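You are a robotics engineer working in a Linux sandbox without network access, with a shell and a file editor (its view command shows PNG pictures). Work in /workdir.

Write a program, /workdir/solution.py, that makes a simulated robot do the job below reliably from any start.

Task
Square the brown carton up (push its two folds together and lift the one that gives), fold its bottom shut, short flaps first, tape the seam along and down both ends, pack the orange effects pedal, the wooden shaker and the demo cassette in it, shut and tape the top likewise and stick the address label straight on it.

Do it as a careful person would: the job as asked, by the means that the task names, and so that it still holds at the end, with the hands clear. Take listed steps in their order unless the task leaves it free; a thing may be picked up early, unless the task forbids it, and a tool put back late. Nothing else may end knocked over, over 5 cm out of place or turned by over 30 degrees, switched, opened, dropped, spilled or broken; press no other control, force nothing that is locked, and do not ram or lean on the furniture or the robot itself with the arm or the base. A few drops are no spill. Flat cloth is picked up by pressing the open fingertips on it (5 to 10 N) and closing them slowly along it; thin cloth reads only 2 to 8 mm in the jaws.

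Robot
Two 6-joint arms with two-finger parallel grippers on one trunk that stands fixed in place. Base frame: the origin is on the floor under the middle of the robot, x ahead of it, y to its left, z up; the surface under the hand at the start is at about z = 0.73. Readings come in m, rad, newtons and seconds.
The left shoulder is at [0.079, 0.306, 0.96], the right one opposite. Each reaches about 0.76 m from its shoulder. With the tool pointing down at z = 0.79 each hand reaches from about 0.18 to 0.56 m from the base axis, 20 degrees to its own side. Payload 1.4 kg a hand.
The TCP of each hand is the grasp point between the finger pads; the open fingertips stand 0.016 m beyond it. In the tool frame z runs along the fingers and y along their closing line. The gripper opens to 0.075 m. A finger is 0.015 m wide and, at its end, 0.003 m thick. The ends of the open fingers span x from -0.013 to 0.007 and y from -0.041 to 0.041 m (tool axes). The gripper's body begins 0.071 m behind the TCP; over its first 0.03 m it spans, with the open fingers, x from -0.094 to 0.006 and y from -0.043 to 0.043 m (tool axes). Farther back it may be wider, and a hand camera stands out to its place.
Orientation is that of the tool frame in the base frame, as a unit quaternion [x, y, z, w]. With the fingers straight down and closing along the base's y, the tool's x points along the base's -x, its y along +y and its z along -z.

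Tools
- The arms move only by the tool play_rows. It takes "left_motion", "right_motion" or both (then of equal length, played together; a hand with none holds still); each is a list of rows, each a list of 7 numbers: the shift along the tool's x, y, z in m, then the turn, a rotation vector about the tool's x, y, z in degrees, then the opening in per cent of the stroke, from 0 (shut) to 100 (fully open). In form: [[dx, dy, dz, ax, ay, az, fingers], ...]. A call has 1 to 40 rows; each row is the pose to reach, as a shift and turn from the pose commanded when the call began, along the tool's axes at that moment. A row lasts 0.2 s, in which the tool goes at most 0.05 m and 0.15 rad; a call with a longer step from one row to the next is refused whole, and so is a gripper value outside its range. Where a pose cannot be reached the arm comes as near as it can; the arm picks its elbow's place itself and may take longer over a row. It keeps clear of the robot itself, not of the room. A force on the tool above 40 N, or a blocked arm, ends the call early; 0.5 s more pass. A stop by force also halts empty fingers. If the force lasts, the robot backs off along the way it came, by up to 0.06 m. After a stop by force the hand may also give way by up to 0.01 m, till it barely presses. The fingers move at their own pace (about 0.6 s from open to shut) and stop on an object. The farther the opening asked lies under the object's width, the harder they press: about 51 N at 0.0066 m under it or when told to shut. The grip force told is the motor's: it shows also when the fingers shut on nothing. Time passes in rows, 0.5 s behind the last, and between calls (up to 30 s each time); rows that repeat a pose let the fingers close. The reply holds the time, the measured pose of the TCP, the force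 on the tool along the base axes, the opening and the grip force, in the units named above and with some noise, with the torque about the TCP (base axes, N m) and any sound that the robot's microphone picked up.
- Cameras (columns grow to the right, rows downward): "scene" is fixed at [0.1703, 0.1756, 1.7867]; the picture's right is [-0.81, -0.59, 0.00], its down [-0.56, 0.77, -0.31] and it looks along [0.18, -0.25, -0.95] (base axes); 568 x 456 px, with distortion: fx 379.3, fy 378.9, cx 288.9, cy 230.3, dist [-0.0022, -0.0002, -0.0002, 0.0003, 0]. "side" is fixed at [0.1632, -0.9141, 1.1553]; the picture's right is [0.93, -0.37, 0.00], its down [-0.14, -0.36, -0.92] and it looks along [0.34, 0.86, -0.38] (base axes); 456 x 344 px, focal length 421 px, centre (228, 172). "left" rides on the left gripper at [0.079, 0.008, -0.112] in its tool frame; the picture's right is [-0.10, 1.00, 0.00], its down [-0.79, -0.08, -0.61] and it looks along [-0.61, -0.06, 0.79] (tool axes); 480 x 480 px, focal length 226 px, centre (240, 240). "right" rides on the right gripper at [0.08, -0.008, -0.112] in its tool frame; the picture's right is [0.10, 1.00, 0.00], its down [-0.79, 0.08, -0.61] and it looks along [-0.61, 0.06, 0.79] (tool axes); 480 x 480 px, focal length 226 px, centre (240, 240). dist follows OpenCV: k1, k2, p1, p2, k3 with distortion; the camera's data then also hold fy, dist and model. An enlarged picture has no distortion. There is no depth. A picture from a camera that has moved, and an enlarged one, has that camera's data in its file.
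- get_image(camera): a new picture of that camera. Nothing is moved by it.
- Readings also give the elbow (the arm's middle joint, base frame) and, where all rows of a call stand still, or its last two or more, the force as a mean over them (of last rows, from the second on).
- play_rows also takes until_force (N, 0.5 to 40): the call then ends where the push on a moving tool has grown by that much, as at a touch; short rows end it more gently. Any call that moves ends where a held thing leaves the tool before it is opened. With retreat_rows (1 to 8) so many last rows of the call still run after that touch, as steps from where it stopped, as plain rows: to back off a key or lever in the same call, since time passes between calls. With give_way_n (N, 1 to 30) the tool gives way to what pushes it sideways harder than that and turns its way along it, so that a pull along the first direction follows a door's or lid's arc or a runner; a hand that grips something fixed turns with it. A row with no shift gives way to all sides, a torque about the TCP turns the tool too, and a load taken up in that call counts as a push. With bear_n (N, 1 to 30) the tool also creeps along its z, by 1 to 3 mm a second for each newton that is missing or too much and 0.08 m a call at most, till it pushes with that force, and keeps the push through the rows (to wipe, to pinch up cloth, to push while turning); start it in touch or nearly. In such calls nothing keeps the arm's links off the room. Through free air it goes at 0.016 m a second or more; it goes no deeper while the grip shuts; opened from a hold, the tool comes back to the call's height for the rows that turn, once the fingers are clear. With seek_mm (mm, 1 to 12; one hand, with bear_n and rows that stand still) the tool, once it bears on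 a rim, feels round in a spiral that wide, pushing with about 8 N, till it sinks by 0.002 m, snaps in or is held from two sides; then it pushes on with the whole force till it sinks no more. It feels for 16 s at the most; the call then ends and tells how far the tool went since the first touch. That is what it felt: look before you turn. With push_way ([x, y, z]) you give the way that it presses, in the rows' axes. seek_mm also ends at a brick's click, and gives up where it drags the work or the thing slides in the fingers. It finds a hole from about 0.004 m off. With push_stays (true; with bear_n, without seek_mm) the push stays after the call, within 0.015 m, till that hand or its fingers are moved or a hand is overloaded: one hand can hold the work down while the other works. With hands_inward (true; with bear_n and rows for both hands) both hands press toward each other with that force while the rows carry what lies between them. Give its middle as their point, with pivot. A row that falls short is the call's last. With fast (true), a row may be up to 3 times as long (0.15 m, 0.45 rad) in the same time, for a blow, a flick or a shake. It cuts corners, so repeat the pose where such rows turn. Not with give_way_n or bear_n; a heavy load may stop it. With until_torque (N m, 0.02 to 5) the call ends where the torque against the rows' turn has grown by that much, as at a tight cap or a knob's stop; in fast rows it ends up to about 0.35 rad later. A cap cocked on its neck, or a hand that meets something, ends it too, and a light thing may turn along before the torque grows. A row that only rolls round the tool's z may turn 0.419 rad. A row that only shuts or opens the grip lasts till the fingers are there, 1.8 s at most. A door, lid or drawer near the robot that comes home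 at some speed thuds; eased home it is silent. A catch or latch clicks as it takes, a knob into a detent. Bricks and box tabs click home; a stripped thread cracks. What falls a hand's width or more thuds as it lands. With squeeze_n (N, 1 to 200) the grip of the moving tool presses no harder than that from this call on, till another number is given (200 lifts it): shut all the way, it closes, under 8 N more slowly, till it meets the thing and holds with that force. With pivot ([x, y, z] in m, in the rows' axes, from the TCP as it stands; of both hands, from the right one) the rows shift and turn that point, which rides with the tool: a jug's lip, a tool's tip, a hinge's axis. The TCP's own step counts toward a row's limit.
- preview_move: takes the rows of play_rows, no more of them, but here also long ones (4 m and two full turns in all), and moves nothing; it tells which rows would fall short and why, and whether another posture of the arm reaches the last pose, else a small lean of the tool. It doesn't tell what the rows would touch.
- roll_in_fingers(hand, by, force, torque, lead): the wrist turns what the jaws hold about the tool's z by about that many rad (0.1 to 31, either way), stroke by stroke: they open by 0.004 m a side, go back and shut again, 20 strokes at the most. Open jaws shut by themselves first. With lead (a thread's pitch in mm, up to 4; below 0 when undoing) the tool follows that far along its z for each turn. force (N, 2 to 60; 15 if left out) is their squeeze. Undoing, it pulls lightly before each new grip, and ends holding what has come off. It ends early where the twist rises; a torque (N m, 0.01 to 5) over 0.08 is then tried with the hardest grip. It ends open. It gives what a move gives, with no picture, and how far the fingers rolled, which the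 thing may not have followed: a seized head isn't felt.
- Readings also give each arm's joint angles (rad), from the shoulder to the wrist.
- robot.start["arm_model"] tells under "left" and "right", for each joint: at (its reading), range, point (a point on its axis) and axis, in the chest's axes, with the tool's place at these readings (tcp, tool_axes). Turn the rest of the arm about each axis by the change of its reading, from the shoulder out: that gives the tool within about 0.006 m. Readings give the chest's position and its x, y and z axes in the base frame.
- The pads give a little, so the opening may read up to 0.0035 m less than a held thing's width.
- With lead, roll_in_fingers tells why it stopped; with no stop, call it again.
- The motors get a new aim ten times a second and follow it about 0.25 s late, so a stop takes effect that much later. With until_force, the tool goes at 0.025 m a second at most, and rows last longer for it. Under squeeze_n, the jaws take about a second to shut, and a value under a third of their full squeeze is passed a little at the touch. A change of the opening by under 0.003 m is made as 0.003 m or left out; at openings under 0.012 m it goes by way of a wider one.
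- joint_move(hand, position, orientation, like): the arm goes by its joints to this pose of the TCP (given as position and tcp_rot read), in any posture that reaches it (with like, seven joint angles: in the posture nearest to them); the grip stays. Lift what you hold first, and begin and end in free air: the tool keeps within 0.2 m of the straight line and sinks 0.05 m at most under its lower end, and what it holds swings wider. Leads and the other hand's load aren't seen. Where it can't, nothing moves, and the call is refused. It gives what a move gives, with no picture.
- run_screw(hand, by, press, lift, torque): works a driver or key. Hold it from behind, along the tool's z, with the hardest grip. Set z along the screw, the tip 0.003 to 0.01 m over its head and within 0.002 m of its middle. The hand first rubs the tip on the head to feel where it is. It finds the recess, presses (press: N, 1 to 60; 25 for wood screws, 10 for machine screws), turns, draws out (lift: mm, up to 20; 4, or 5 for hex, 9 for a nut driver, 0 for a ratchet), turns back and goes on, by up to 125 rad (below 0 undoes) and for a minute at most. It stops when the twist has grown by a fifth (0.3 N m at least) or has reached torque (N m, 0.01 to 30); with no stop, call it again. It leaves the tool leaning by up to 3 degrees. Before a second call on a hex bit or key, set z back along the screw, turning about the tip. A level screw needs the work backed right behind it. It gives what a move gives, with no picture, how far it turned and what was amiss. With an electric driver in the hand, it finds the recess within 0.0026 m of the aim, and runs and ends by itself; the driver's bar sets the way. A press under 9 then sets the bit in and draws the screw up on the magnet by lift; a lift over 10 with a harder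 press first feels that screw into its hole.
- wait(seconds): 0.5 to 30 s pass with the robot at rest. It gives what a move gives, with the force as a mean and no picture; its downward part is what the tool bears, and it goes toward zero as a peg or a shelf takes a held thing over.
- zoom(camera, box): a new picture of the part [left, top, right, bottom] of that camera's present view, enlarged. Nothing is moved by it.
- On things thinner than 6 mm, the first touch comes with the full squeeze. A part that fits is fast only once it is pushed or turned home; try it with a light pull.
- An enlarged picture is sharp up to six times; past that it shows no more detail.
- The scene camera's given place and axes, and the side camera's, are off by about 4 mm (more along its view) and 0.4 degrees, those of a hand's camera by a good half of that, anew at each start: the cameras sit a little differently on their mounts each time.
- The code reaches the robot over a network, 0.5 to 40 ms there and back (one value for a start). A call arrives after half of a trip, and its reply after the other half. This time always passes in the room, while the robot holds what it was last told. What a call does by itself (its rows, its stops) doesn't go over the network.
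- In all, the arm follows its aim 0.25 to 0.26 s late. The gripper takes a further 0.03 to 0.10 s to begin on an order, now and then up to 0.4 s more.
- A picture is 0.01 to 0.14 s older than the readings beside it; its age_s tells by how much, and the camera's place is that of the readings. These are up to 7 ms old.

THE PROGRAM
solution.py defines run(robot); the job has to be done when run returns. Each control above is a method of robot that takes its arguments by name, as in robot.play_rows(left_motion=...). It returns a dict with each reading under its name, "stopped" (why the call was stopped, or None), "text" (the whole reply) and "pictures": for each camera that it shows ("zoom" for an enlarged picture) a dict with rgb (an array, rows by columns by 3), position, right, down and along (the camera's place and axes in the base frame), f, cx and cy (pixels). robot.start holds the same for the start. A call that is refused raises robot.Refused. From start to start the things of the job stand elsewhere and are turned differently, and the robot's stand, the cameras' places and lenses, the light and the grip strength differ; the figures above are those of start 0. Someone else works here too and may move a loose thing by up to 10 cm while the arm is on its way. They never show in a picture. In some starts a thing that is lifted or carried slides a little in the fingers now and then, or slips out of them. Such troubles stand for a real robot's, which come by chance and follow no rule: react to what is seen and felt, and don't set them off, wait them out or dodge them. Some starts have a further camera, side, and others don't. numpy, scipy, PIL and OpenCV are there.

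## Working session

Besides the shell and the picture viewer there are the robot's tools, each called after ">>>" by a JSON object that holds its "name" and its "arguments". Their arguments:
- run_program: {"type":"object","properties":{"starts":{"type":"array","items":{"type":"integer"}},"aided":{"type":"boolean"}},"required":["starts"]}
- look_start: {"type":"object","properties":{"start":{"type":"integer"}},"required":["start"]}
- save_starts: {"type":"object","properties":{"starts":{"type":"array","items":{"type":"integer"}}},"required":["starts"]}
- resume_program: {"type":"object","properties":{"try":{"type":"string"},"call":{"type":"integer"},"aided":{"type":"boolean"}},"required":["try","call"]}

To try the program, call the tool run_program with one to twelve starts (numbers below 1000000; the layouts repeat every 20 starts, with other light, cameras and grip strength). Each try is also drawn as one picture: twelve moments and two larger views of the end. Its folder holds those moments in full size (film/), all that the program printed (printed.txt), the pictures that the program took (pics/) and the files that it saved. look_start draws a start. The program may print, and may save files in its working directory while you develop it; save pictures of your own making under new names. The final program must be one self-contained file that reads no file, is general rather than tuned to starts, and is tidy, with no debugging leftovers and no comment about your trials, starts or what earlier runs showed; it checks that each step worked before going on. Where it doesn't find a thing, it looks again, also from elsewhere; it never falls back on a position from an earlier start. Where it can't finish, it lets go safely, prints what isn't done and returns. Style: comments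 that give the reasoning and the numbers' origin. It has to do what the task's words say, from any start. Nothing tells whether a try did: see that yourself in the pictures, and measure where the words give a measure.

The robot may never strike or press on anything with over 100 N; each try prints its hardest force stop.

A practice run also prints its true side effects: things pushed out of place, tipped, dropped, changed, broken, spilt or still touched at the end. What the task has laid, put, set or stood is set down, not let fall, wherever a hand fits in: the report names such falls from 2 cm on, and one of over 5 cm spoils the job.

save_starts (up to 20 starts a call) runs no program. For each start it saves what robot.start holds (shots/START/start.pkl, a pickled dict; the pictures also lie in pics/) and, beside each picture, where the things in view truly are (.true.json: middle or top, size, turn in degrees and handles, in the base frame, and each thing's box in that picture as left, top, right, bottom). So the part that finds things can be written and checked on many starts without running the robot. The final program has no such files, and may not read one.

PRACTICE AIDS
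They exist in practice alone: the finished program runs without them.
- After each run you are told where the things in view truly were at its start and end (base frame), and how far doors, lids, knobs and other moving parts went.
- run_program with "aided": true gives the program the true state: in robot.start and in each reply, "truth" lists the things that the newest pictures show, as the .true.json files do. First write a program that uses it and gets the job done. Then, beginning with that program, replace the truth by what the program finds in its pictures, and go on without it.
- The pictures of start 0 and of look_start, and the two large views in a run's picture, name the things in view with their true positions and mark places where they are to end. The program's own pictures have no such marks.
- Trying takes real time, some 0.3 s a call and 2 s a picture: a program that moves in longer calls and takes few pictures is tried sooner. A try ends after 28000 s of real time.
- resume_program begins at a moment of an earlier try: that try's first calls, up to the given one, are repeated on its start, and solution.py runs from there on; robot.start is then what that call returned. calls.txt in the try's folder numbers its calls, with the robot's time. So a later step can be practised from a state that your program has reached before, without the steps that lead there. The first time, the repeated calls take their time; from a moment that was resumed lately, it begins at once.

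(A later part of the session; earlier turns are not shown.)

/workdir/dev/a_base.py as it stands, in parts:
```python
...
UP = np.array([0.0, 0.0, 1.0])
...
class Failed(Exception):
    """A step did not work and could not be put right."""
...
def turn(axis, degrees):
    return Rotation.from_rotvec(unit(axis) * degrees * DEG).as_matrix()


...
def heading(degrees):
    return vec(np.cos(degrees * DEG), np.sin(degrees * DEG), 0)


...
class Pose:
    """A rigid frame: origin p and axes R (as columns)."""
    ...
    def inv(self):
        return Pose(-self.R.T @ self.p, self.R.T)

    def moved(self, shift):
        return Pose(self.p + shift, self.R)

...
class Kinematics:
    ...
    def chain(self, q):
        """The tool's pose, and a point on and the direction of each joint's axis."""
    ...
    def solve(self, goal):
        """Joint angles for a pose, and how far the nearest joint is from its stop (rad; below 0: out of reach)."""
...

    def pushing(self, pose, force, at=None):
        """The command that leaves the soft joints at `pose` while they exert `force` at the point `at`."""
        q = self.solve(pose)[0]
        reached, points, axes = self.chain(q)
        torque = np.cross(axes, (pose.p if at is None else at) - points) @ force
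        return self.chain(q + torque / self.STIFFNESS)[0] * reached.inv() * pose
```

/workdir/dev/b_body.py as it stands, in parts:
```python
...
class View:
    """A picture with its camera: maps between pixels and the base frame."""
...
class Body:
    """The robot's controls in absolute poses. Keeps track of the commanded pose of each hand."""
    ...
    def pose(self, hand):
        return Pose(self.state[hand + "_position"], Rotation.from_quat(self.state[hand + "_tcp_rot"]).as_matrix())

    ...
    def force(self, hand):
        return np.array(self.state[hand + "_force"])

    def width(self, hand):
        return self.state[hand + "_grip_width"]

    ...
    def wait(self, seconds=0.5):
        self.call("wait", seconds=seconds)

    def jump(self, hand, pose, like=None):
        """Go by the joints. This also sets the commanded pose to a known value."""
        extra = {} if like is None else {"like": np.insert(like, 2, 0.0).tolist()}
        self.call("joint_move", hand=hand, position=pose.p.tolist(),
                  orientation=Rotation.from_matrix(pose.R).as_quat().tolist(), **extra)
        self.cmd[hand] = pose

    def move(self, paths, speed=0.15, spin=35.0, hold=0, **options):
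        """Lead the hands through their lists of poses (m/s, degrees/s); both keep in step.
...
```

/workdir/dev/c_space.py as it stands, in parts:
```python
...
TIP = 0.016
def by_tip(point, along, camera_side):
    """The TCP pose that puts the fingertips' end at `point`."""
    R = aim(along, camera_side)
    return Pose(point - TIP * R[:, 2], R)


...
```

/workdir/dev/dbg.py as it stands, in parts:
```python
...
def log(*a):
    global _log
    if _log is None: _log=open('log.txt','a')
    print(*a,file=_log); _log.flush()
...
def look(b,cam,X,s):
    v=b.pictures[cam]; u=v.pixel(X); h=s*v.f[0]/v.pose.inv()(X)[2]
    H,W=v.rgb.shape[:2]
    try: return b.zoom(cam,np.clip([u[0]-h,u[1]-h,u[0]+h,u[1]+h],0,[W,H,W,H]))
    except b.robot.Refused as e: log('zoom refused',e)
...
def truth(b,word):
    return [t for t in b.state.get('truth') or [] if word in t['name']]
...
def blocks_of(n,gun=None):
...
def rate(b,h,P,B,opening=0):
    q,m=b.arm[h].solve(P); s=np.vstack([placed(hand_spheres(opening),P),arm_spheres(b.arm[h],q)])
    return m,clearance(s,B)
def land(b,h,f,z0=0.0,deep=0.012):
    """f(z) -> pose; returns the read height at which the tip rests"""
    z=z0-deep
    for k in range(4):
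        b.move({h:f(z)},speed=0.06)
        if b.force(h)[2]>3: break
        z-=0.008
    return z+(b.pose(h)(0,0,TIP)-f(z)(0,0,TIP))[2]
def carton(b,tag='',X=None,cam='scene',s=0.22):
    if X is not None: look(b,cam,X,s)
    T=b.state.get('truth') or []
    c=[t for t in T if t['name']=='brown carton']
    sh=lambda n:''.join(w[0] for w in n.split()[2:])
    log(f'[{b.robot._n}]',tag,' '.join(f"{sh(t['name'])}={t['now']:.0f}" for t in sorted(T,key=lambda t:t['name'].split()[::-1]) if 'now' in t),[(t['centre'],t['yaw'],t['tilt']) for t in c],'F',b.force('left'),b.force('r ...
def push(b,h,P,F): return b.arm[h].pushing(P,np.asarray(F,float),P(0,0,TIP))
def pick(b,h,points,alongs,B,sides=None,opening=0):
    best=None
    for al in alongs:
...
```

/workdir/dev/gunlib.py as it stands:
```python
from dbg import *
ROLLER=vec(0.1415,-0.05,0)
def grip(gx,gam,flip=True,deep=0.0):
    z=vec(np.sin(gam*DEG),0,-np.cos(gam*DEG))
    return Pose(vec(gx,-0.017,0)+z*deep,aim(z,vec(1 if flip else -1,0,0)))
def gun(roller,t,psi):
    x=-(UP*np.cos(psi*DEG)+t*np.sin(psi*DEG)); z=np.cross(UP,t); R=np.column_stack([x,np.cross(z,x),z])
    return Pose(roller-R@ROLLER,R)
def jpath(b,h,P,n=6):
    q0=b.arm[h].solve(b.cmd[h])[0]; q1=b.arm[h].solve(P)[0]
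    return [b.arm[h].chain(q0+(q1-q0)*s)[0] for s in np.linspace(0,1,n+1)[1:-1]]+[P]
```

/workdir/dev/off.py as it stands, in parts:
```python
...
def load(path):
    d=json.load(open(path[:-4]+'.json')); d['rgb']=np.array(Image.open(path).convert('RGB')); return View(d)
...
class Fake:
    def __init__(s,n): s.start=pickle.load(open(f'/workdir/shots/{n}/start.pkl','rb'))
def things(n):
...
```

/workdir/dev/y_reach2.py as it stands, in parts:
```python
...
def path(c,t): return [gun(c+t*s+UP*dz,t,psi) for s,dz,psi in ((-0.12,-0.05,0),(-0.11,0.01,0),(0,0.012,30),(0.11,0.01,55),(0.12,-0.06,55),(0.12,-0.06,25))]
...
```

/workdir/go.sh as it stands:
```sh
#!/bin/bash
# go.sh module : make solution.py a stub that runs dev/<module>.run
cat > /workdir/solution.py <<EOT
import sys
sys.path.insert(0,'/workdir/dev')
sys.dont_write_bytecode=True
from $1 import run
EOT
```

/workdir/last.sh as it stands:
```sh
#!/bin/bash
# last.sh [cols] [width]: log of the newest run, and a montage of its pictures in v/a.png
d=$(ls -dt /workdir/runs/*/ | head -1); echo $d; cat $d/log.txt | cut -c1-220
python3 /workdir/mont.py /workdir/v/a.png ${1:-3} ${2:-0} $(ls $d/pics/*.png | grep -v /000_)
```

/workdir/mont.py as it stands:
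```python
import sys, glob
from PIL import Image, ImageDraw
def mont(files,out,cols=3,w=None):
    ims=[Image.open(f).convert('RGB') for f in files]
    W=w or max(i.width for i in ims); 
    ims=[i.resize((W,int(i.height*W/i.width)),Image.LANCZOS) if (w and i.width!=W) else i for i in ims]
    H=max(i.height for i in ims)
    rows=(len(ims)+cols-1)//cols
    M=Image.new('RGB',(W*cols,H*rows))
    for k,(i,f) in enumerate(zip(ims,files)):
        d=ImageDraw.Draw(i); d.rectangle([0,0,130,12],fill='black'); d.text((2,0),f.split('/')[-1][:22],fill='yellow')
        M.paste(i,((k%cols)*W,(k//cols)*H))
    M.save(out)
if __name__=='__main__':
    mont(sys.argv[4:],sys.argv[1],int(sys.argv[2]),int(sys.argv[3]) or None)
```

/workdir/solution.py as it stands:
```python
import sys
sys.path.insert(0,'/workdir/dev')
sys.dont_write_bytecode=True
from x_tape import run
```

```bash
cd /workdir; ./last.sh 5 360
```

```text
/workdir/runs/028_start9/
turn 0 (np.float64(0.04734016016481002), np.float64(0.06293469780161415)) (np.float64(0.04734016016481002), np.float64(0.07517643418963776))
(0, 0.08, 20) [0.806 0.079]
(0, 0, 20) [0.571 0.081]
(0.1, 0, 20) [0.359 0.077]
(0.1, 0.05, 20) [0.518 0.074]
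(0.1, 0.05, -50) [0.252 0.061]
(np.float64(0.8430687790801314), np.float64(0.019646802051018687))
[3 t=6] grasp right: p [ 0.3751 -0.5974  0.7561] lag [-0.2 -0.5  2.5] rot [-0.2  0.1  0.1] F [-0.3 -0.2  2.3] w 0.0218 q [-0.99  0.75  1.92  0.28  1.18  2.01] 
[9 t=14] lift right: p [ 0.363  -0.5924  0.9002] lag [-12.3   4.5 -23.4] rot [ 1.5  4.8 -0.5] F [ 0.5 -0.4 -4.7] w 0.0218 q [-0.99  0.43  1.73  0.87  1.23  2.01] 
[14 t=26] above right: p [ 0.4402 -0.3494  1.0163] lag [-13.    1.9 -31.3] rot [ 2.6  7.3 -1.3] F [ 0.2 -0.5 -3.2] w 0.0218 q [-0.3  -0.22  2.19  0.22  1.01 -0.65] 
15 above roller [ 0.4265 -0.3742  0.8215] F [ 0.2 -0.5 -3.2] T [0.16, 0.08, -0.03] w 0.0218 [([0.45, -0.377, 0.971], -72.0, 87)]
17 down 0.03 roller [ 0.4249 -0.3737  0.755 ] F [-0.3  0.4 -3.5] T [0.14, 0.09, 0.0] w 0.0218 [([0.448, -0.376, 0.905], -70.0, 88)]
19 down 0.01 roller [ 0.4476 -0.3798  0.7533] F [-0.5 -0.1 -0.2] T [0.04, 0.14, -0.01] w 0.0218 [([0.461, -0.379, 0.905], -59.0, 91)]
21 down 0.0 roller [ 0.4598 -0.3828  0.7525] F [-1.   0.9  1.1] T [0.02, 0.1, -0.01] w 0.0218 [([0.467, -0.381, 0.905], -55.0, 92)]
23 down -0.01 roller [ 0.4707 -0.3861  0.7522] F [-0.6 -0.1  1.9] T [0.02, 0.08, -0.02] w 0.0218 [([0.474, -0.382, 0.905], -51.0, 93)]
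25 roll 0.03 roller [ 0.4621 -0.3663  0.7524] F [ 0.5 -0.1  1.1] T [-0.11, 0.01, 0.02] w 0.0218 [([0.463, -0.36, 0.905], -51.0, 93)]
27 roll 0.06 roller [ 0.448  -0.3398  0.753 ] F [ 0.7 -0.8  0.4] T [-0.17, 0.0, 0.0] w 0.0218 [([0.449, -0.333, 0.905], -51.0, 94)]
29 roll 0.09 roller [ 0.4351 -0.3118  0.7531] F [ 0.1 -1.2  1.8] T [-0.13, -0.03, 0.01] w 0.0218 [([0.436, -0.306, 0.905], -51.0, 94)]
31 roll 0.12 roller [ 0.4219 -0.284   0.7537] F [1.1 0.1 0.1] T [-0.08, -0.04, 0.01] w 0.0218 [([0.422, -0.278, 0.905], -51.0, 94)]
34 lift roller [ 0.3592 -0.2642  0.7705] F [ 0.7 -0.9 -3.7] T [0.17, 0.06, 0.01] w 0.0218 [([0.382, -0.258, 0.918], -74.0, 86)]
36 tilt 0 roller [ 0.3493 -0.2354  0.7708] F [-0.1 -0.8 -4. ] T [0.09, 0.01, -0.01] w 0.0218 [([0.392, -0.275, 0.909], 161.0, 87)]
38 tilt -20 roller [ 0.3663 -0.235   0.7779] F [-0.4  0.9 -4.6] T [-0.05, 0.02, 0.02] w 0.0218 [([0.422, -0.316, 0.893], 119.0, 89)]
40 tilt -40 roller [ 0.3805 -0.2416  0.7751] F [-0.1  0.4 -4.7] T [-0.12, -0.02, 0.0] w 0.0218 [([0.447, -0.352, 0.857], 116.0, 90)]
42 tilt -55 roller [ 0.3874 -0.2424  0.777 ] F [ 0.2 -0.3 -3.3] T [-0.15, -0.02, -0.03] w 0.0218 [([0.459, -0.368, 0.827], 115.0, 91)]
45 away roller [ 0.3793 -0.2253  0.8286] F [-0.5  0.1 -4.5] T [-0.16, -0.08, 0.0] w 0.0218 [([0.45, -0.353, 0.878], 115.0, 91)]
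[{'name': 'red tape gun', 'centre': [0.45, -0.353, 0.878], 'size': [0.307, 0.125, 0.058], 'yaw': 115.0, 'tilt': 91, 'foot_top_z': [0.735, 1.021], 'handles': [[0.477, -0.411, 0.948]]}]
```

View /workdir/v/a.png

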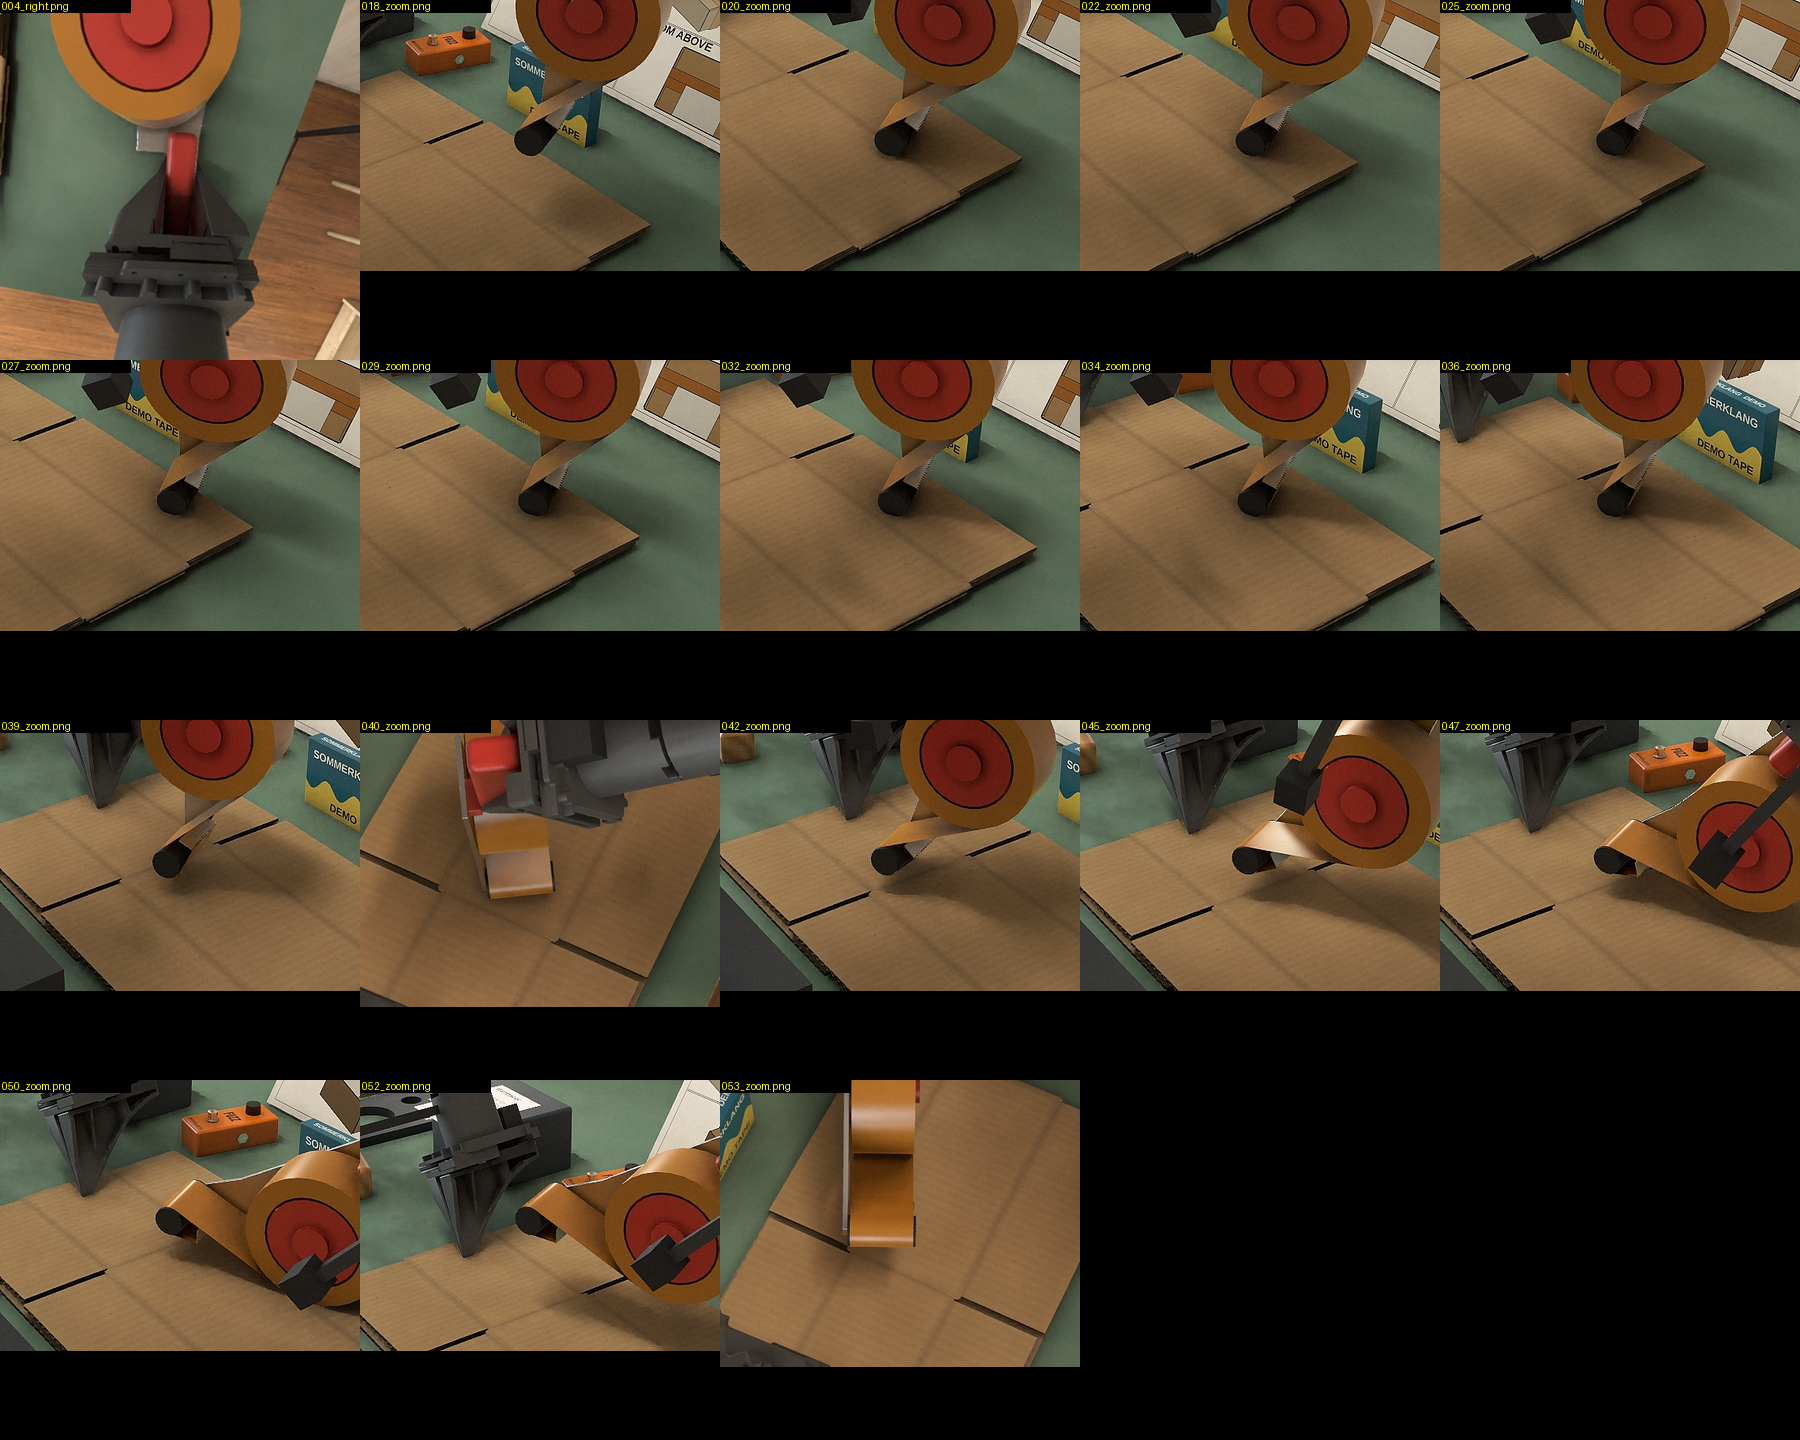

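```bash
cd /workdir; python3 - <<'E'
s=open('dev/a_base.py').read()
a=s.index('    def pushing(')
s=s[:a]+'''    def pushing(self, pose, *loads):
        """The command that leaves the soft joints at `pose` while they exert each (force, point) of `loads`."""
        q = self.solve(pose)[0]
        reached, points, axes = self.chain(q)
        torque = sum(np.cross(axes, at - points) @ force for force, at in loads)
        return self.chain(q + torque / self.STIFFNESS)[0] * reached.inv() * pose
'''
open('dev/a_base.py','w').write(s)
s=open('dev/dbg.py').read()
s=s.replace("b.arm[h].pushing(P,np.asarray(F,float),P(0,0,TIP))","b.arm[h].pushing(P,(np.asarray(F,float),P(0,0,TIP)))")
s+='''
def resumed(robot,n):
    """Body for a resumed run: the start data come from the saved start."""
    S=pickle.load(open(f'/workdir/shots/{n%20}/start.pkl','rb')) if 'arm_model' not in robot.start else None
    if S is not None:
        d=dict(S); d.update({k:v for k,v in robot.start.items() if k!='pictures'}); robot.start=d
    return Body(robot)
'''
open('dev/dbg.py','w').write(s)
E
cat > dev/x_t2.py <<'E'
from gunlib import *
def run(robot):
    log(sorted(robot.start.keys()), list(robot.start['pictures']))
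    b=resumed(robot,9); h='right'
    b.pictures={k:View(d) for k,d in pickle.load(open('/workdir/runs/028_start9/start.pkl','rb'))['pictures'].items()} if os.path.exists('/workdir/runs/028_start9/start.pkl') else {k:View(d) for k,d in pickle.load(open('/workdir/shots/9/start.pkl','rb'))['pictures'].items()}
    C=Pose([0.375,-0.185,0.73],turn(UP,-90))
    g=grip(-0.055,25,deep=0.006); b.grip={'left':0,'right':0}
    t=heading(118); S=C(0.2,0.09,0.012+0.012)
    b.cmd[h]=gun(S+UP*0.10,t,20)*g
    def at(s,z,psi,F=0,pull=0):
        G=gun(S+t*s+UP*z,t,psi)
        return b.arm[h].pushing(G*g,(4.3*UP,G(0.025,0,0)),(-F*UP+pull*t,G(ROLLER)))
    def see(tag,s=0.06,cams=('side',)):
        G=b.pose(h)*g.inv(); X=G(ROLLER)
        for c in cams: look(b,c,X,s)
        log(b.robot._n,tag,'roller',np.round(X,4),'psi',round(np.degrees(np.arctan2(-G.R[:,0]@t,-G.R[2,0])),1),'F',b.force(h),[(t['centre'],t['tilt']) for t in truth(b,'gun')],[t['name'] for t in truth(b,'tape') if 'gun' not in t['name']])
    b.move({h:at(0,0.02,20)},speed=0.08,hold=3); see('over')
    for F in (3,8,14):
        b.move({h:at(0,-0.002,20,F)},speed=0.05,hold=4); see(f'press {F}')
    for s in (0.03,0.06):
        b.move({h:at(s,-0.002,20,14)},speed=0.04,hold=3); see(f'roll {s}')
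    for psi in (-10,-35):
        b.move({h:at(0.06,-0.002,psi,14)},speed=0.04,hold=3); see(f'psi {psi}')
    b.move({h:at(0.09,-0.002,-35,14)},speed=0.04,hold=3); see('roll')
    for psi in (20,50,70):
        b.move({h:at(0.09,-0.002,psi,10)},speed=0.04,hold=3); see(f'psi {psi}')
    b.move({h:at(0.12,-0.002,70,10)},speed=0.04,hold=3); see('roll')
    b.move({h:at(0.13,0.04,40)},speed=0.04,hold=3); see('lift',0.12,cams=('side','scene'))
E
./go.sh x_t2; cat runs/028_start9/calls.txt | sed -n 12,17p | cut -c1-150; ls runs/028_start9
```

```text
12 18.8 s play_rows
13 26.5 s play_rows
14 26.6 s zoom
15 29.1 s play_rows
16 29.2 s zoom
17 30.7 s play_rows
calls.txt
film
film.png
log.txt
pics
printed.txt
solution.py
```

>>> {"name": "resume_program", "arguments": {"try": "028_start9", "call": 14, "aided": true}}

```text
start 9: the program ran to its end; ended at 71 s after 29 calls; force stops 0; side effects: pk carton left is still touched; pk gun is still touched; picture: runs/029_start9/film.png
truly, at the start (base frame, m): brown carton middle [0.375, -0.185, 0.732], turned -90.0 degrees; orange effects pedal middle [0.564, -0.095, 0.749], turned -102.0 degrees; brown carton inside top [0.33, -0.185, 0.808], turned -90.0 degrees; wooden shaker middle [0.364, 0.108, 0.748], turned -13.0 degrees; demo cassette middle [0.565, -0.26, 0.765], turned -88.0 degrees; address label middle [0.5, 0.055, 0.805], turned -90.0 degrees; woofer middle [0.315, 0.365, 0.759], turned -90.0 degrees; brass thumb nut middle [0.295, 0.463, 0.737], turned -90.0 degrees; brass thumb nut middle [0.35, 0.463, 0.737], turned -90.0 degrees; woofer ring middle [0.315, 0.245, 0.735], turned -90.0 degrees; plywood frame middle [0.49, 0.385, 0.742], turned 0.0 degrees; brown carton left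 bottom flap middle [0.29, -0.155, 0.738], turned to 0.0 degrees (shut 90.0, open 0.0); brown carton front bottom flap middle [0.286, -0.185, 0.732], turned to 0.0 degrees (shut 90.0, open 0.0); brown carton left wall middle [0.375, -0.155, 0.738], turned to 2.0 degrees (shut 90.0, open 0.0); brown carton back bottom flap middle [0.286, -0.335, 0.741], turned to 0.0 degrees (shut 90.0, open 0.0); brown carton back wall middle [0.375, -0.335, 0.741], turned to 178.0 degrees (shut 90.0, open 0.0)
truly, at the end (base frame, m): orange effects pedal middle [0.564, -0.095, 0.749], turned -102.0 degrees; brown carton inside top [0.332, -0.189, 0.808], turned -90.0 degrees; wooden shaker middle [0.364, 0.108, 0.748], turned -13.0 degrees; demo cassette middle [0.565, -0.26, 0.765], turned -88.0 degrees; address label middle [0.5, 0.055, 0.805], turned -90.0 degrees; brown carton left wall middle [0.376, -0.159, 0.738], turned to 2.0 degrees (shut 90.0, open 0.0); red tape gun middle [0.392, -0.243, 0.93], turned -64.0 degrees; brown carton left top flap middle [0.461, -0.159, 0.738], turned to 0.0 degrees (shut 90.0, open 0.0); brown carton left bottom flap middle [0.291, -0.158, 0.738], turned to 0.0 degrees (shut 90.0, open 0.0); brown carton front top flap middle [0.465, -0.189, 0.732], turned to 0.1 degrees (shut 90.0, open 0.0); brown carton front bottom flap middle [0.287, -0.189, 0.732], turned to 0.0 degrees (shut 90.0, open 0.0); label feeder middle [0.526, 0.055, 0.767], turned -90.0 degrees; brown carton back wall middle [0.375, -0.339, 0.741], turned to 178.0 degrees (shut 90.0, open 0.0); brown carton back top flap middle [0.464, -0.339, 0.741], turned to 0.4 degrees (shut 90.0, open 0.0); brown carton back bottom flap middle [0.286, -0.338, 0.741], turned to 0.0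 degrees (shut 90.0, open 0.0); brown carton right wall middle [0.375, -0.369, 0.734], turned to 2.0 degrees (shut 90.0, open 0.0)
truly, parts that move: brown carton left bottom flap turns from 90 (shut) to 0 (open) degrees: 0 at the start, 0 to 0 on the way, 0 at the end; brown carton front bottom flap turns from 90 (shut) to 0 (open) degrees: 0 at the start, 0 to 0 on the way, 0 at the end; brown carton left wall turns from 90 (shut) to 0 (open) degrees: 2 at the start, 2 to 2 on the way, 2 at the end; brown carton back bottom flap turns from 90 (shut) to 0 (open) degrees: 0 at the start, 0 to 0 on the way, 0 at the end; brown carton back wall turns from 90 (shut) to 0 (open) degrees: 178 at the start, 178 to 178 on the way, 178 at the end; brown carton right wall turns from 90 (shut) to 0 (open) degrees: 2 at the start, 2 to 2 on the way, 2 at the end; brown carton right top flap turns from 90 (shut) to 0 (open) degrees: -0 at the start, -0.1 to -0 on the way, -0 at the end; brown carton right bottom flap turns from 90 (shut) to 0 (open) degrees: -0 at the start, -0 to -0 on the way, -0 at the end
```

```bash
cd /workdir; ./last.sh 5 360
```

```text
/workdir/runs/029_start9/
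['2.74 times; it has an f, cx and cy of its own', 'arm_model', 'chest axes', 'chest position', 'left_elbow', 'left_force', 'left_ft_torque', 'left_grip_width', 'left_gripper_force', 'left_joint angles', 'left_position', 
3 over roller [ 0.4668 -0.3868  0.7765] psi 20.1 F [-0.3 -0.5 -4.7] [([0.47, -0.382, 0.928], 93)] []
5 press 3 roller [ 0.4653 -0.3849  0.7531] psi 19.9 F [-0.7 -0.8 -0.6] [([0.47, -0.381, 0.905], 93)] []
7 press 8 roller [ 0.4628 -0.3842  0.7513] psi 19.6 F [-0.4  0.3  3.3] [([0.47, -0.381, 0.905], 93)] []
9 press 14 roller [ 0.4591 -0.3824  0.7482] psi 19.2 F [0.4 0.7 9. ] [([0.47, -0.38, 0.904], 92)] []
11 roll 0.03 roller [ 0.4489 -0.3698  0.7483] psi 21.2 F [ 0.9 -1.8  8. ] [([0.458, -0.363, 0.904], 92)] []
13 roll 0.06 roller [ 0.4341 -0.3463  0.7487] psi 21.5 F [ 1.3 -1.7  7.9] [([0.443, -0.339, 0.904], 92)] []
15 psi -10 roller [ 0.4572 -0.3591  0.7487] psi -4.1 F [0.2 0.4 7.2] [([0.49, -0.408, 0.892], 94)] []
17 psi -35 roller [ 0.4639 -0.3612  0.7433] psi -27.4 F [0.  0.4 9.7] [([0.516, -0.456, 0.854], 95)] []
19 roll roller [ 0.44   -0.3274  0.7431] psi -30.1 F [ 1.4 -2.7  9.2] [([0.496, -0.426, 0.848], 95)] []
21 psi 20 roller [ 0.4237 -0.307   0.7515] psi 19.8 F [0.9 0.3 5.9] [([0.429, -0.303, 0.905], 92)] []
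23 psi 50 roller [ 0.4271 -0.2968  0.7518] psi 48.8 F [ 2.1 -0.3  4.2] [([0.398, -0.23, 0.885], 92)] []
25 psi 70 roller [ 0.4215 -0.3062  0.7501] psi 63.8 F [0.6 0.5 7.4] [([0.384, -0.209, 0.859], 89)] []
27 roll roller [ 0.4036 -0.2864  0.7504] psi 62.8 F [ 1.6 -1.   4.3] [([0.368, -0.191, 0.861], 90)] []
30 lift roller [ 0.3952 -0.2854  0.7861] psi 33.5 F [ 0.  -0.5 -5.3] [([0.392, -0.243, 0.93], 88)] []
```

View /workdir/v/a.png

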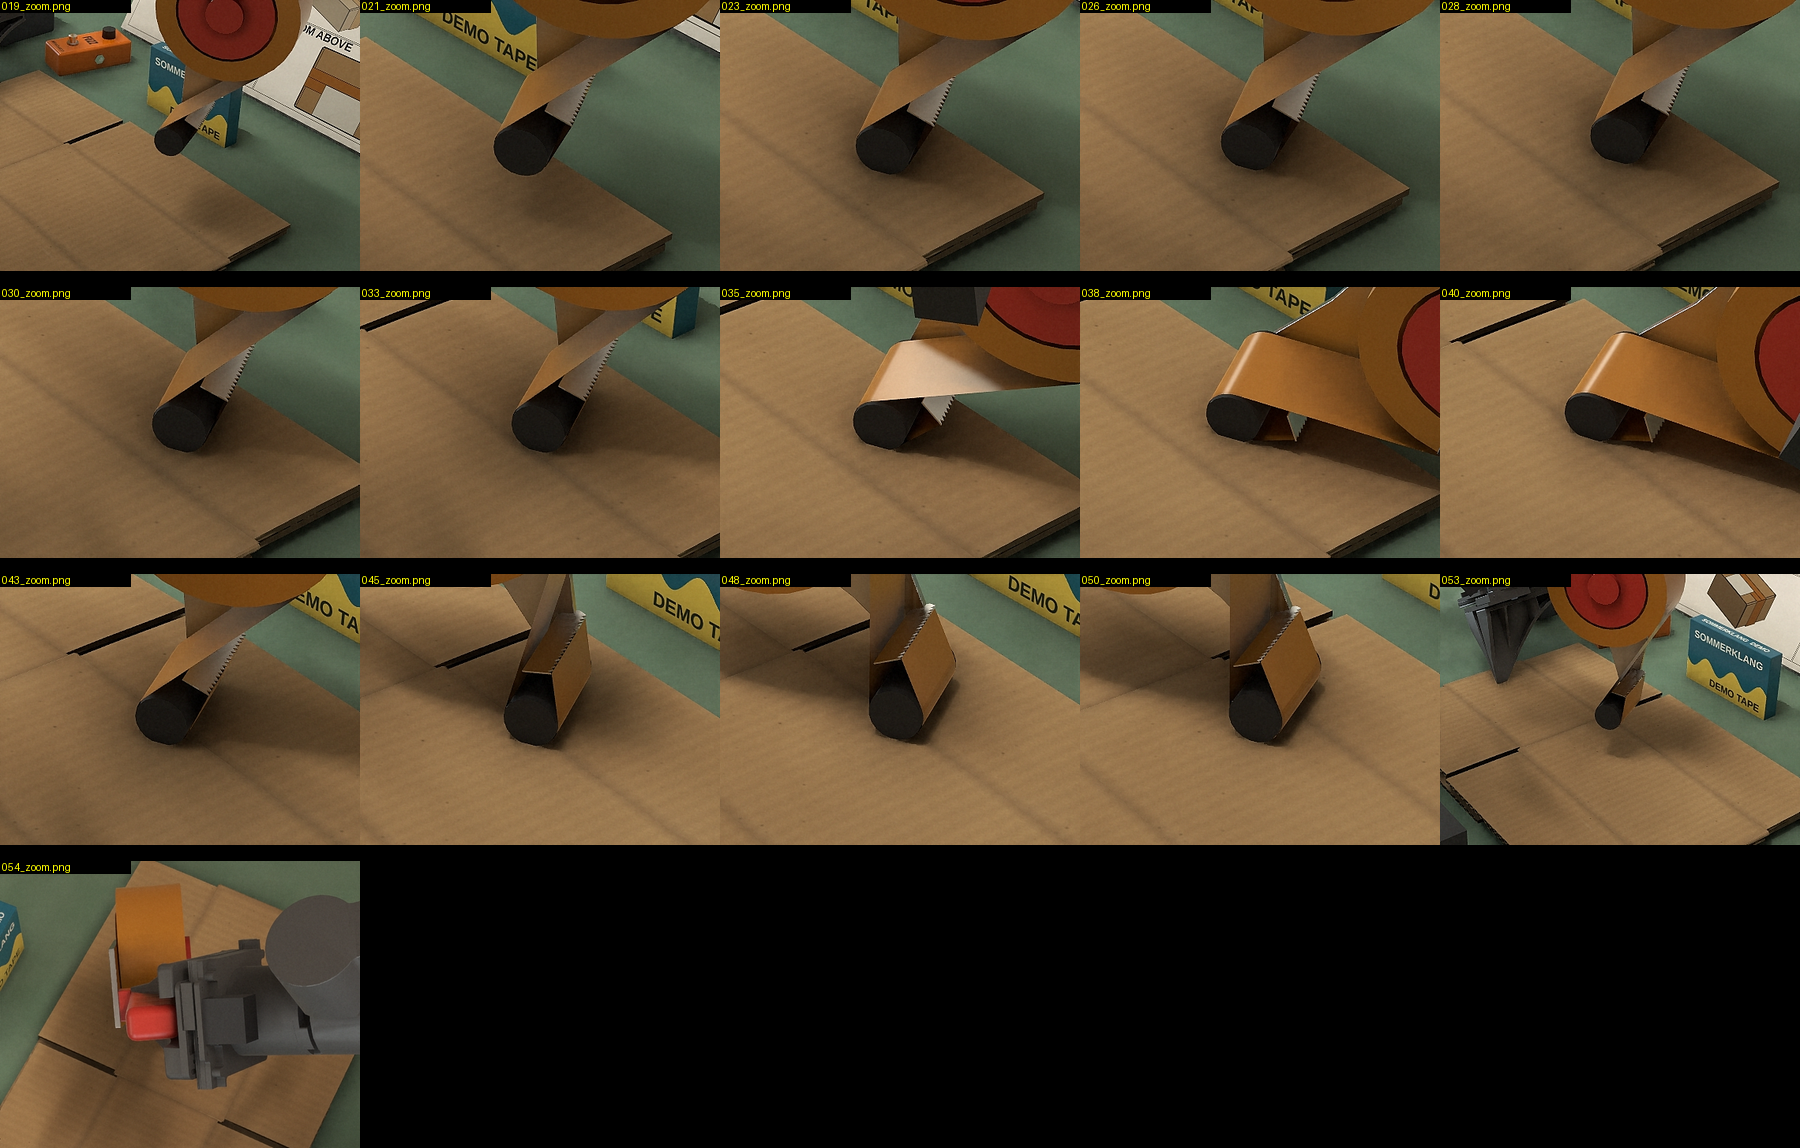

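```bash
cd /workdir; head -3 runs/029_start9/calls.txt; sed -n 13,18p runs/029_start9/calls.txt; mkdir -p ck
cat > dev/stage.py <<'E'
from dbg import *
import types, glob as _glob
def which(robot):
    for n in range(20):
        S=pickle.load(open(f'/workdir/shots/{n}/start.pkl','rb'))
        if np.abs(np.array(S['left_position'])-robot.start['left_position']).max()<0.002 and np.abs(np.array(S['right_position'])-robot.start['right_position']).max()<0.002: return n
def key(state): return '%.2f_%.4f_%.4f'%(state['t'],sum(state['left_position']),sum(state['right_position']))
def stages(robot,steps):
    if robot.start['t']>0:
        b,S,done,off=pickle.load(open(f'/workdir/ck/{key(robot.start)}.pkl','rb')); b.robot=robot
    else:
        b=Body(robot); S=types.SimpleNamespace(n=which(robot)); done=None; off=0
    names=[s.__name__ for s in steps]
    for s in steps[names.index(done)+1 if done else 0:]:
        s(b,S)
        b.wait(0.5); n=off+robot._n-1; b.robot=None
        pickle.dump((b,S,s.__name__,n),open(f'/workdir/ck/{key(b.state)}.pkl','wb')); b.robot=robot
        log(f'MARK {s.__name__} call {n} t={b.state["t"]:.0f}')
E
cat > dev/x_e.py <<'E'
from stage import *
C=Pose([0.375,-0.185,0.73],turn(UP,-90)); u,v,_=C.R.T
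B=blocks_of(9,Pose([0.424,-0.571,0.759],turn(UP,10)))
V=-0.04
def L(x,z): return by_tip(C(x,V,z),u*1.0-UP+v*0.35,-v)
def R(x,z,k=0): return by_tip(C(x,V,z),-u*(1.0-0.3*k)-UP+v*(0.6+0.05*k),-v)
def arc(a,dz=0,du=0): return R(0.105+du+0.15*np.cos(a*DEG),dz+0.15*np.sin(a*DEG),min(a/60,1))
M=C(0.05,0,0.08)
def square(b,S):
    b.jump('left',L(-0.122,0.08)); b.jump('right',R(0.275,0.08))
    b.move({'left':[0,L(-0.122,0.02)],'right':[6/0.75,R(0.275,0.025)]},hold=4)
    zl=S.zl=land(b,'left',lambda z:L(-0.122,z),0.003); zr=S.zr=land(b,'right',lambda z:R(0.275,z),0.004); log(zl,zr,b.width('right'))
    go=lambda F,P,dn,a=0,du=0: b.move({'left':push(b,'left',L(-0.108+du,zl),1.0*F*u-UP*(2+0.1*F)),'right':push(b,'right',P,-F*(u*np.cos(a*DEG*0.42)+UP*np.sin(a*DEG*0.42))-UP*dn)},speed=0.04,spin=15,hold=2)
    go(5,R(0.258,zr),2); go(10,R(0.258,zr),1)
    for F in (10,13,16,19,22):
        go(F,R(0.258,zr+0.008),-0.5)
        carton(b,f'lift {F}',M,'side')
        if [t['now'] for t in truth(b,'t wall')][0]>4: break
    else: raise Failed('shut')
    for a,F,du in ((10,11,0),(20,9,0),(30,6,0),(45,4,0.02),(60,3,0.04),(75,2,0.06),(90,1.5,0.06)):
        go(F,arc(a,zr-0.003,du),0,a,du)
        if a in (20,45,90): carton(b,f'arc {a}',M,'side')
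def over(b,S):
    def hold(a,dn,F=1.5): b.move({'right':push(b,'right',arc(a,S.zr-0.003,0.06),-F*u-dn*UP)},speed=0.04,hold=2)
    hold(92,6); carton(b,'down',M,'side')
    b.move({'left':[L(-0.09,0.02),L(-0.16,0.2),L(-0.25,0.25)]}); carton(b,'left away',M,'side')
    for a in (100,115,130,140):
        hold(a,5,1); carton(b,f'arc {a}',M,'side')
    for a,dn in ((125,1),(110,0),(95,0)):
        hold(a,dn,0); carton(b,f'back {a}',M,'side')
    b.move({'right':b.cmd['right'].moved(0.05*u+0.05*UP)},speed=0.04); carton(b,f'free',M,'side'); b.wait(10); carton(b,f'free',M,'side')
def run(robot): stages(robot,[square,over])
if __name__=='__main__':
    from off import Fake
    b=Body(Fake(9))
    print(np.round([rate(b,'right',arc(a,0,0.06),B) for a in (60,90,120,140)]+[rate(b,'left',P,B) for P in [L(-0.09,0.02),L(-0.16,0.2),L(-0.25,0.25)]],3))
E
cd dev; python3 x_e.py; cd ..; ./go.sh x_e
```

```text
1 1.6 s joint_move
2 5.5 s play_rows
3 5.5 s get_image
13 26.5 s play_rows
14 26.6 s zoom
15 28.3 s play_rows
16 28.4 s zoom
17 30.7 s play_rows
18 30.8 s zoom
[[0.693 0.077]
 [0.785 0.058]
 [0.585 0.046]
 [0.445 0.041]
 [0.957 0.04 ]
 [0.96  0.08 ]
 [0.943 0.081]]
```

>>> {"name": "run_program", "arguments": {"starts": [9], "aided": true}}

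```text
start 9: the program ran to its end; ended at 59 s after 45 calls; force stops 1, the hardest at 40 N; side effects: none; picture: runs/030_start9/film.png
truly, at the start (base frame, m): brown carton middle [0.375, -0.185, 0.732], turned -90.0 degrees; orange effects pedal middle [0.564, -0.095, 0.749], turned -102.0 degrees; brown carton inside top [0.33, -0.185, 0.808], turned -90.0 degrees; wooden shaker middle [0.364, 0.108, 0.748], turned -13.0 degrees; demo cassette middle [0.565, -0.26, 0.765], turned -88.0 degrees; address label middle [0.5, 0.055, 0.805], turned -90.0 degrees; woofer middle [0.315, 0.365, 0.759], turned -90.0 degrees; brass thumb nut middle [0.295, 0.463, 0.737], turned -90.0 degrees; brass thumb nut middle [0.35, 0.463, 0.737], turned -90.0 degrees; woofer ring middle [0.315, 0.245, 0.735], turned -90.0 degrees; plywood frame middle [0.49, 0.385, 0.742], turned 0.0 degrees; brown carton left bottom flap middle [0.29, -0.155, 0.738], turned to 0.0 degrees (shut 90.0, open 0.0); brown carton front bottom flap middle [0.286, -0.185, 0.732], turned to 0.0 degrees (shut 90.0, open 0.0); brown carton left wall middle [0.375, -0.155, 0.738], turned to 2.0 degrees (shut 90.0, open 0.0); brown carton back bottom flap middle [0.286, -0.335, 0.741], turned to 0.0 degrees (shut 90.0, open 0.0); brown carton back wall middle [0.375, -0.335, 0.741], turned to 178.0 degrees (shut 90.0, open 0.0)
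truly, at the end (base frame, m): brown carton middle [0.394, -0.109, 0.753], turned -101.0 degrees; orange effects pedal middle [0.564, -0.095, 0.749], turned -102.0 degrees; brown carton inside top [0.347, -0.116, 0.828], turned -101.0 degrees; wooden shaker middle [0.364, 0.108, 0.748], turned -13.0 degrees; demo cassette middle [0.565, -0.26, 0.765], turned -88.0 degrees; address label middle [0.5, 0.055, 0.805], turned -90.0 degrees; brown carton back wall middle [0.365, -0.256, 0.78], turned to 159.5 degrees (shut 90.0, open 0.0); brown carton back bottom flap middle [0.278, -0.238, 0.779], turned to 0.0 degrees (shut 90.0, open 0.0); brown carton right wall middle [0.359, -0.284, 0.743], turned to 20.5 degrees (shut 90.0, open 0.0); brown carton left bottom flap middle [0.316, -0.065, 0.79], turned to 0.0 degrees (shut 90.0, open 0.0); brown carton back top flap middle [0.452, -0.273, 0.78], turned to 0.0 degrees (shut 90.0, open 0.0); brown carton right bottom flap middle [0.276, -0.267, 0.743], turned to 0.5 degrees (shut 90.0, open 0.0); brown carton right top flap middle [0.443, -0.3, 0.743], turned to 0.2 degrees (shut 90.0, open 0.0); brown carton left wall middle [0.399, -0.081, 0.79], turned to 20.5 degrees (shut 90.0, open 0.0); red tape gun middle [0.424, -0.571, 0.759], turned 10.0 degrees; brown carton front bottom flap middle [0.307, -0.092, 0.754], turned to 0.6 degrees (shut 90.0, open 0.0)
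truly, parts that move: brown carton left bottom flap turns from 90 (shut) to 0 (open) degrees: 0 at the start, 0 to 0 on the way, 0 at the end; brown carton front bottom flap turns from 90 (shut) to 0 (open) degrees: 0 at the start, 0 to 0.6 on the way, 0.6 at the end; brown carton left wall turns from 90 (shut) to 0 (open) degrees: 2 at the start, 2 to 73.4 on the way, 20.5 at the end; brown carton back bottom flap turns from 90 (shut) to 0 (open) degrees: 0 at the start, 0 to 0 on the way, 0 at the end; brown carton back wall turns from 90 (shut) to 0 (open) degrees: 178 at the start, 106.6 to 178 on the way, 159.5 at the end; brown carton left top flap turns from 90 (shut) to 0 (open) degrees: 0 at the start, 0 to 0 on the way, 0 at the end; brown carton front top flap turns from 90 (shut) to 0 (open) degrees: 0 at the start, 0 to 1.3 on the way, 1.3 at the end; brown carton back top flap turns from 90 (shut) to 0 (open) degrees: 0 at the start, 0 to 0 on the way, 0 at the end
```

```bash
cd /workdir; ./last.sh 5 300; tail -3 $(ls -dt runs/*/ | head -1)/calls.txt
```

```text
/workdir/runs/030_start9/
0.007768485292322665 0.0030853069618291887 0.0055
[10] lift 10 bbf=0 fbf=0 lbf=0 rbf=-0 ltf=0 rtf=-0 bw=177 lw=3 rw=3 [([0.375, -0.185, 0.732], -90.0, 0)] F [-0.2  7.9  2. ] [ 0.7 -9.7 -0.2]
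[12] lift 13 bbf=0 fbf=0 lbf=0 rbf=-0 ltf=0 rtf=-0 bw=176 lw=4 rw=4 [([0.375, -0.185, 0.732], -90.0, 0)] F [ 0.9 11.4  2. ] [ -1.1 -12.5   0. ]
[15] arc 20 bbf=0 fbf=0 lbf=0 rbf=-0 ltf=0 rtf=-0 bw=168 lw=12 rw=12 [([0.376, -0.184, 0.737], -90.0, 3)] F [-0.6  9.4  3.9] [ 0.2 -9.8  0.2]
[18] arc 45 bbf=0 fbf=0 lbf=0 rbf=-0 ftf=-0 ltf=0 rtf=-0 bw=169 lw=11 rw=11 [([0.378, -0.187, 0.754], -89.0, 12)] F [-1.7  9.   7.1] [-0.5 -6.6  1.4]
  !! call 21: stopped in row 6 (left hand): the force on the tool passed its limit at 40 N (the readings are from after the 
[22] arc 90 bbf=0 fbf=0 lbf=0 rbf=-0 ftf=0 ltf=0 rtf=-0 bw=120 lw=60 rw=60 [([0.383, -0.201, 0.736], -89.0, 2)] F [0.1 0.4 0. ] [-0.1 -0.9 -0.5]
MARK square call 22 t=26
[25] down bbf=0 fbf=0 lbf=0 rbf=-0 ftf=0 ltf=0 rtf=-0 bw=107 lw=73 rw=73 [([0.378, -0.203, 0.732], -91.0, 0)] F [0.  1.1 1.4] [ 0.6 -3.1  3.4]
[27] left away bbf=0 fbf=1 lbf=0 rbf=0 btf=0 rtf=0 bw=160 lw=20 rw=20 [([0.394, -0.109, 0.753], -101.0, 12)] F [-0.9 -0.5 -1.5] [ 0.1 -0.8  0.2]
[29] arc 100 bbf=0 fbf=1 lbf=0 rbf=0 btf=0 ftf=1 rtf=0 bw=160 lw=20 rw=20 [([0.394, -0.109, 0.753], -101.0, 12)] F [ 0.5 -1.1 -0.2] [ 0.2  0.1 -0.4]
[31] arc 115 bbf=0 fbf=1 lbf=0 rbf=0 btf=0 ftf=1 rtf=0 bw=160 lw=20 rw=20 [([0.394, -0.109, 0.753], -101.0, 12)] F [ 1.2  0.1 -0.5] [ 0.  -0.6 -0.2]
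[33] arc 130 bbf=0 fbf=1 lbf=0 rbf=0 btf=0 ftf=1 rtf=0 bw=160 lw=20 rw=20 [([0.394, -0.109, 0.753], -101.0, 12)] F [ 0.   0.1 -0.3] [-0.3 -0.1  0.6]
[35] arc 140 bbf=0 fbf=1 lbf=0 rbf=0 btf=0 ftf=1 rtf=0 bw=160 lw=20 rw=20 [([0.394, -0.109, 0.753], -101.0, 12)] F [ 0.5 -0.9  0.4] [0.2 0.4 1.1]
[37] back 125 bbf=0 fbf=1 lbf=0 rbf=0 btf=0 ftf=1 rtf=0 bw=160 lw=20 rw=20 [([0.394, -0.109, 0.753], -101.0, 12)] F [ 0.1 -0.5  0.4] [0.  0.6 0.3]
[39] back 110 bbf=0 fbf=1 lbf=0 rbf=0 btf=0 ftf=1 rtf=0 bw=160 lw=20 rw=20 [([0.394, -0.109, 0.753], -101.0, 12)] F [ 0.4 -0.1 -0.9] [ 0.2  1.  -0.1]
[41] back 95 bbf=0 fbf=1 lbf=0 rbf=0 btf=0 rtf=0 bw=160 lw=20 rw=20 [([0.394, -0.109, 0.753], -101.0, 12)] F [ 0.6 -0.5 -0.1] [-0.3  0.8 -0.1]
[43] free bbf=0 fbf=1 lbf=0 rbf=0 btf=0 rtf=0 bw=160 lw=20 rw=20 [([0.394, -0.109, 0.753], -101.0, 12)] F [0.  0.4 0.4] [-0.2  1.  -0.4]
[45] free bbf=0 fbf=1 lbf=0 rbf=0 btf=0 rtf=0 bw=160 lw=20 rw=20 [([0.394, -0.109, 0.753], -101.0, 12)] F [-0.2  0.6 -0.1] [-0.3  0.6 -0.5]
MARK over call 45 t=59
43 58.1 s wait
44 58.1 s zoom
45 59.2 s wait
```

```bash
cd /workdir
python3 - <<'E'
s=open('dev/x_e.py').read()
s=s.replace("""((10,11,0),(20,9,0),(30,6,0),(45,4,0.02),(60,3,0.04),(75,2,0.06),(90,1.5,0.06))""","""((8,16,0),(15,16,0),(25,13,0),(40,9,0),(60,6,0),(80,4.5,0),(95,4,0))""")
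s=s.replace("if a in (20,45,90): carton(b,f'arc {a}',M,'side')","carton(b,f'arc {a}',M,'side'); log('    tip',np.round(C.inv()(b.pose('right')(0,0,TIP)),4),np.round(C.inv()(b.pose('left')(0,0,TIP)),4),'lag',[round(b.pose(h).gap(b.cmd[h])[0],3) for h in HANDS])")
s=s.replace("arc(a,S.zr-0.003,0.06)","arc(a,S.zr-0.003,0)").replace("hold(92,6)","hold(102,7,1)")
s=s.replace("[L(-0.09,0.02),L(-0.16,0.2),L(-0.25,0.25)]}","[L(-0.125,0.02),L(-0.25,0.17),L(-0.3,0.25)]}").replace("(100,115,130,140)","(115,125,135)").replace("hold(a,5,1)","hold(a,5,0.5)").replace("((125,1),(110,0),(95,0))","((120,1),(105,0),(90,0))")
open('dev/x_e.py','w').write(s)
s=open('dev/dbg.py').read()
a=s.index("def carton("); e=s.index("def push(")
s=s[:a]+'''def carton(b,tag='',X=None,cam='scene',s=0.22):
    if X is not None: look(b,cam,X,s)
    T=b.state.get('truth') or []
    c=[t for t in T if t['name']=='brown carton']
    sh=lambda n:''.join(w[0] for w in n.split()[2:])
    A={sh(t['name']):t['now'] for t in T if 'now' in t and 'carton' in t['name']}
    th=A.get('lw',A.get('rw',180-A.get('bw',999)))
    log(f'[{b.robot._n}]',tag,f'th={th:.0f}',' '.join(f"{k}={A[k]:.0f}" for k in sorted(A,key=lambda k:k[::-1]) if k[-1]=='f' and abs(A[k])>1.5),*[f"{t['centre']} {t['yaw']:.0f} {t['tilt']}" for t in c],'F',b.force('left'),b.force('right'))
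'''+s[e:]
open('dev/dbg.py','w').write(s)
E
```

```text
(no output)
```

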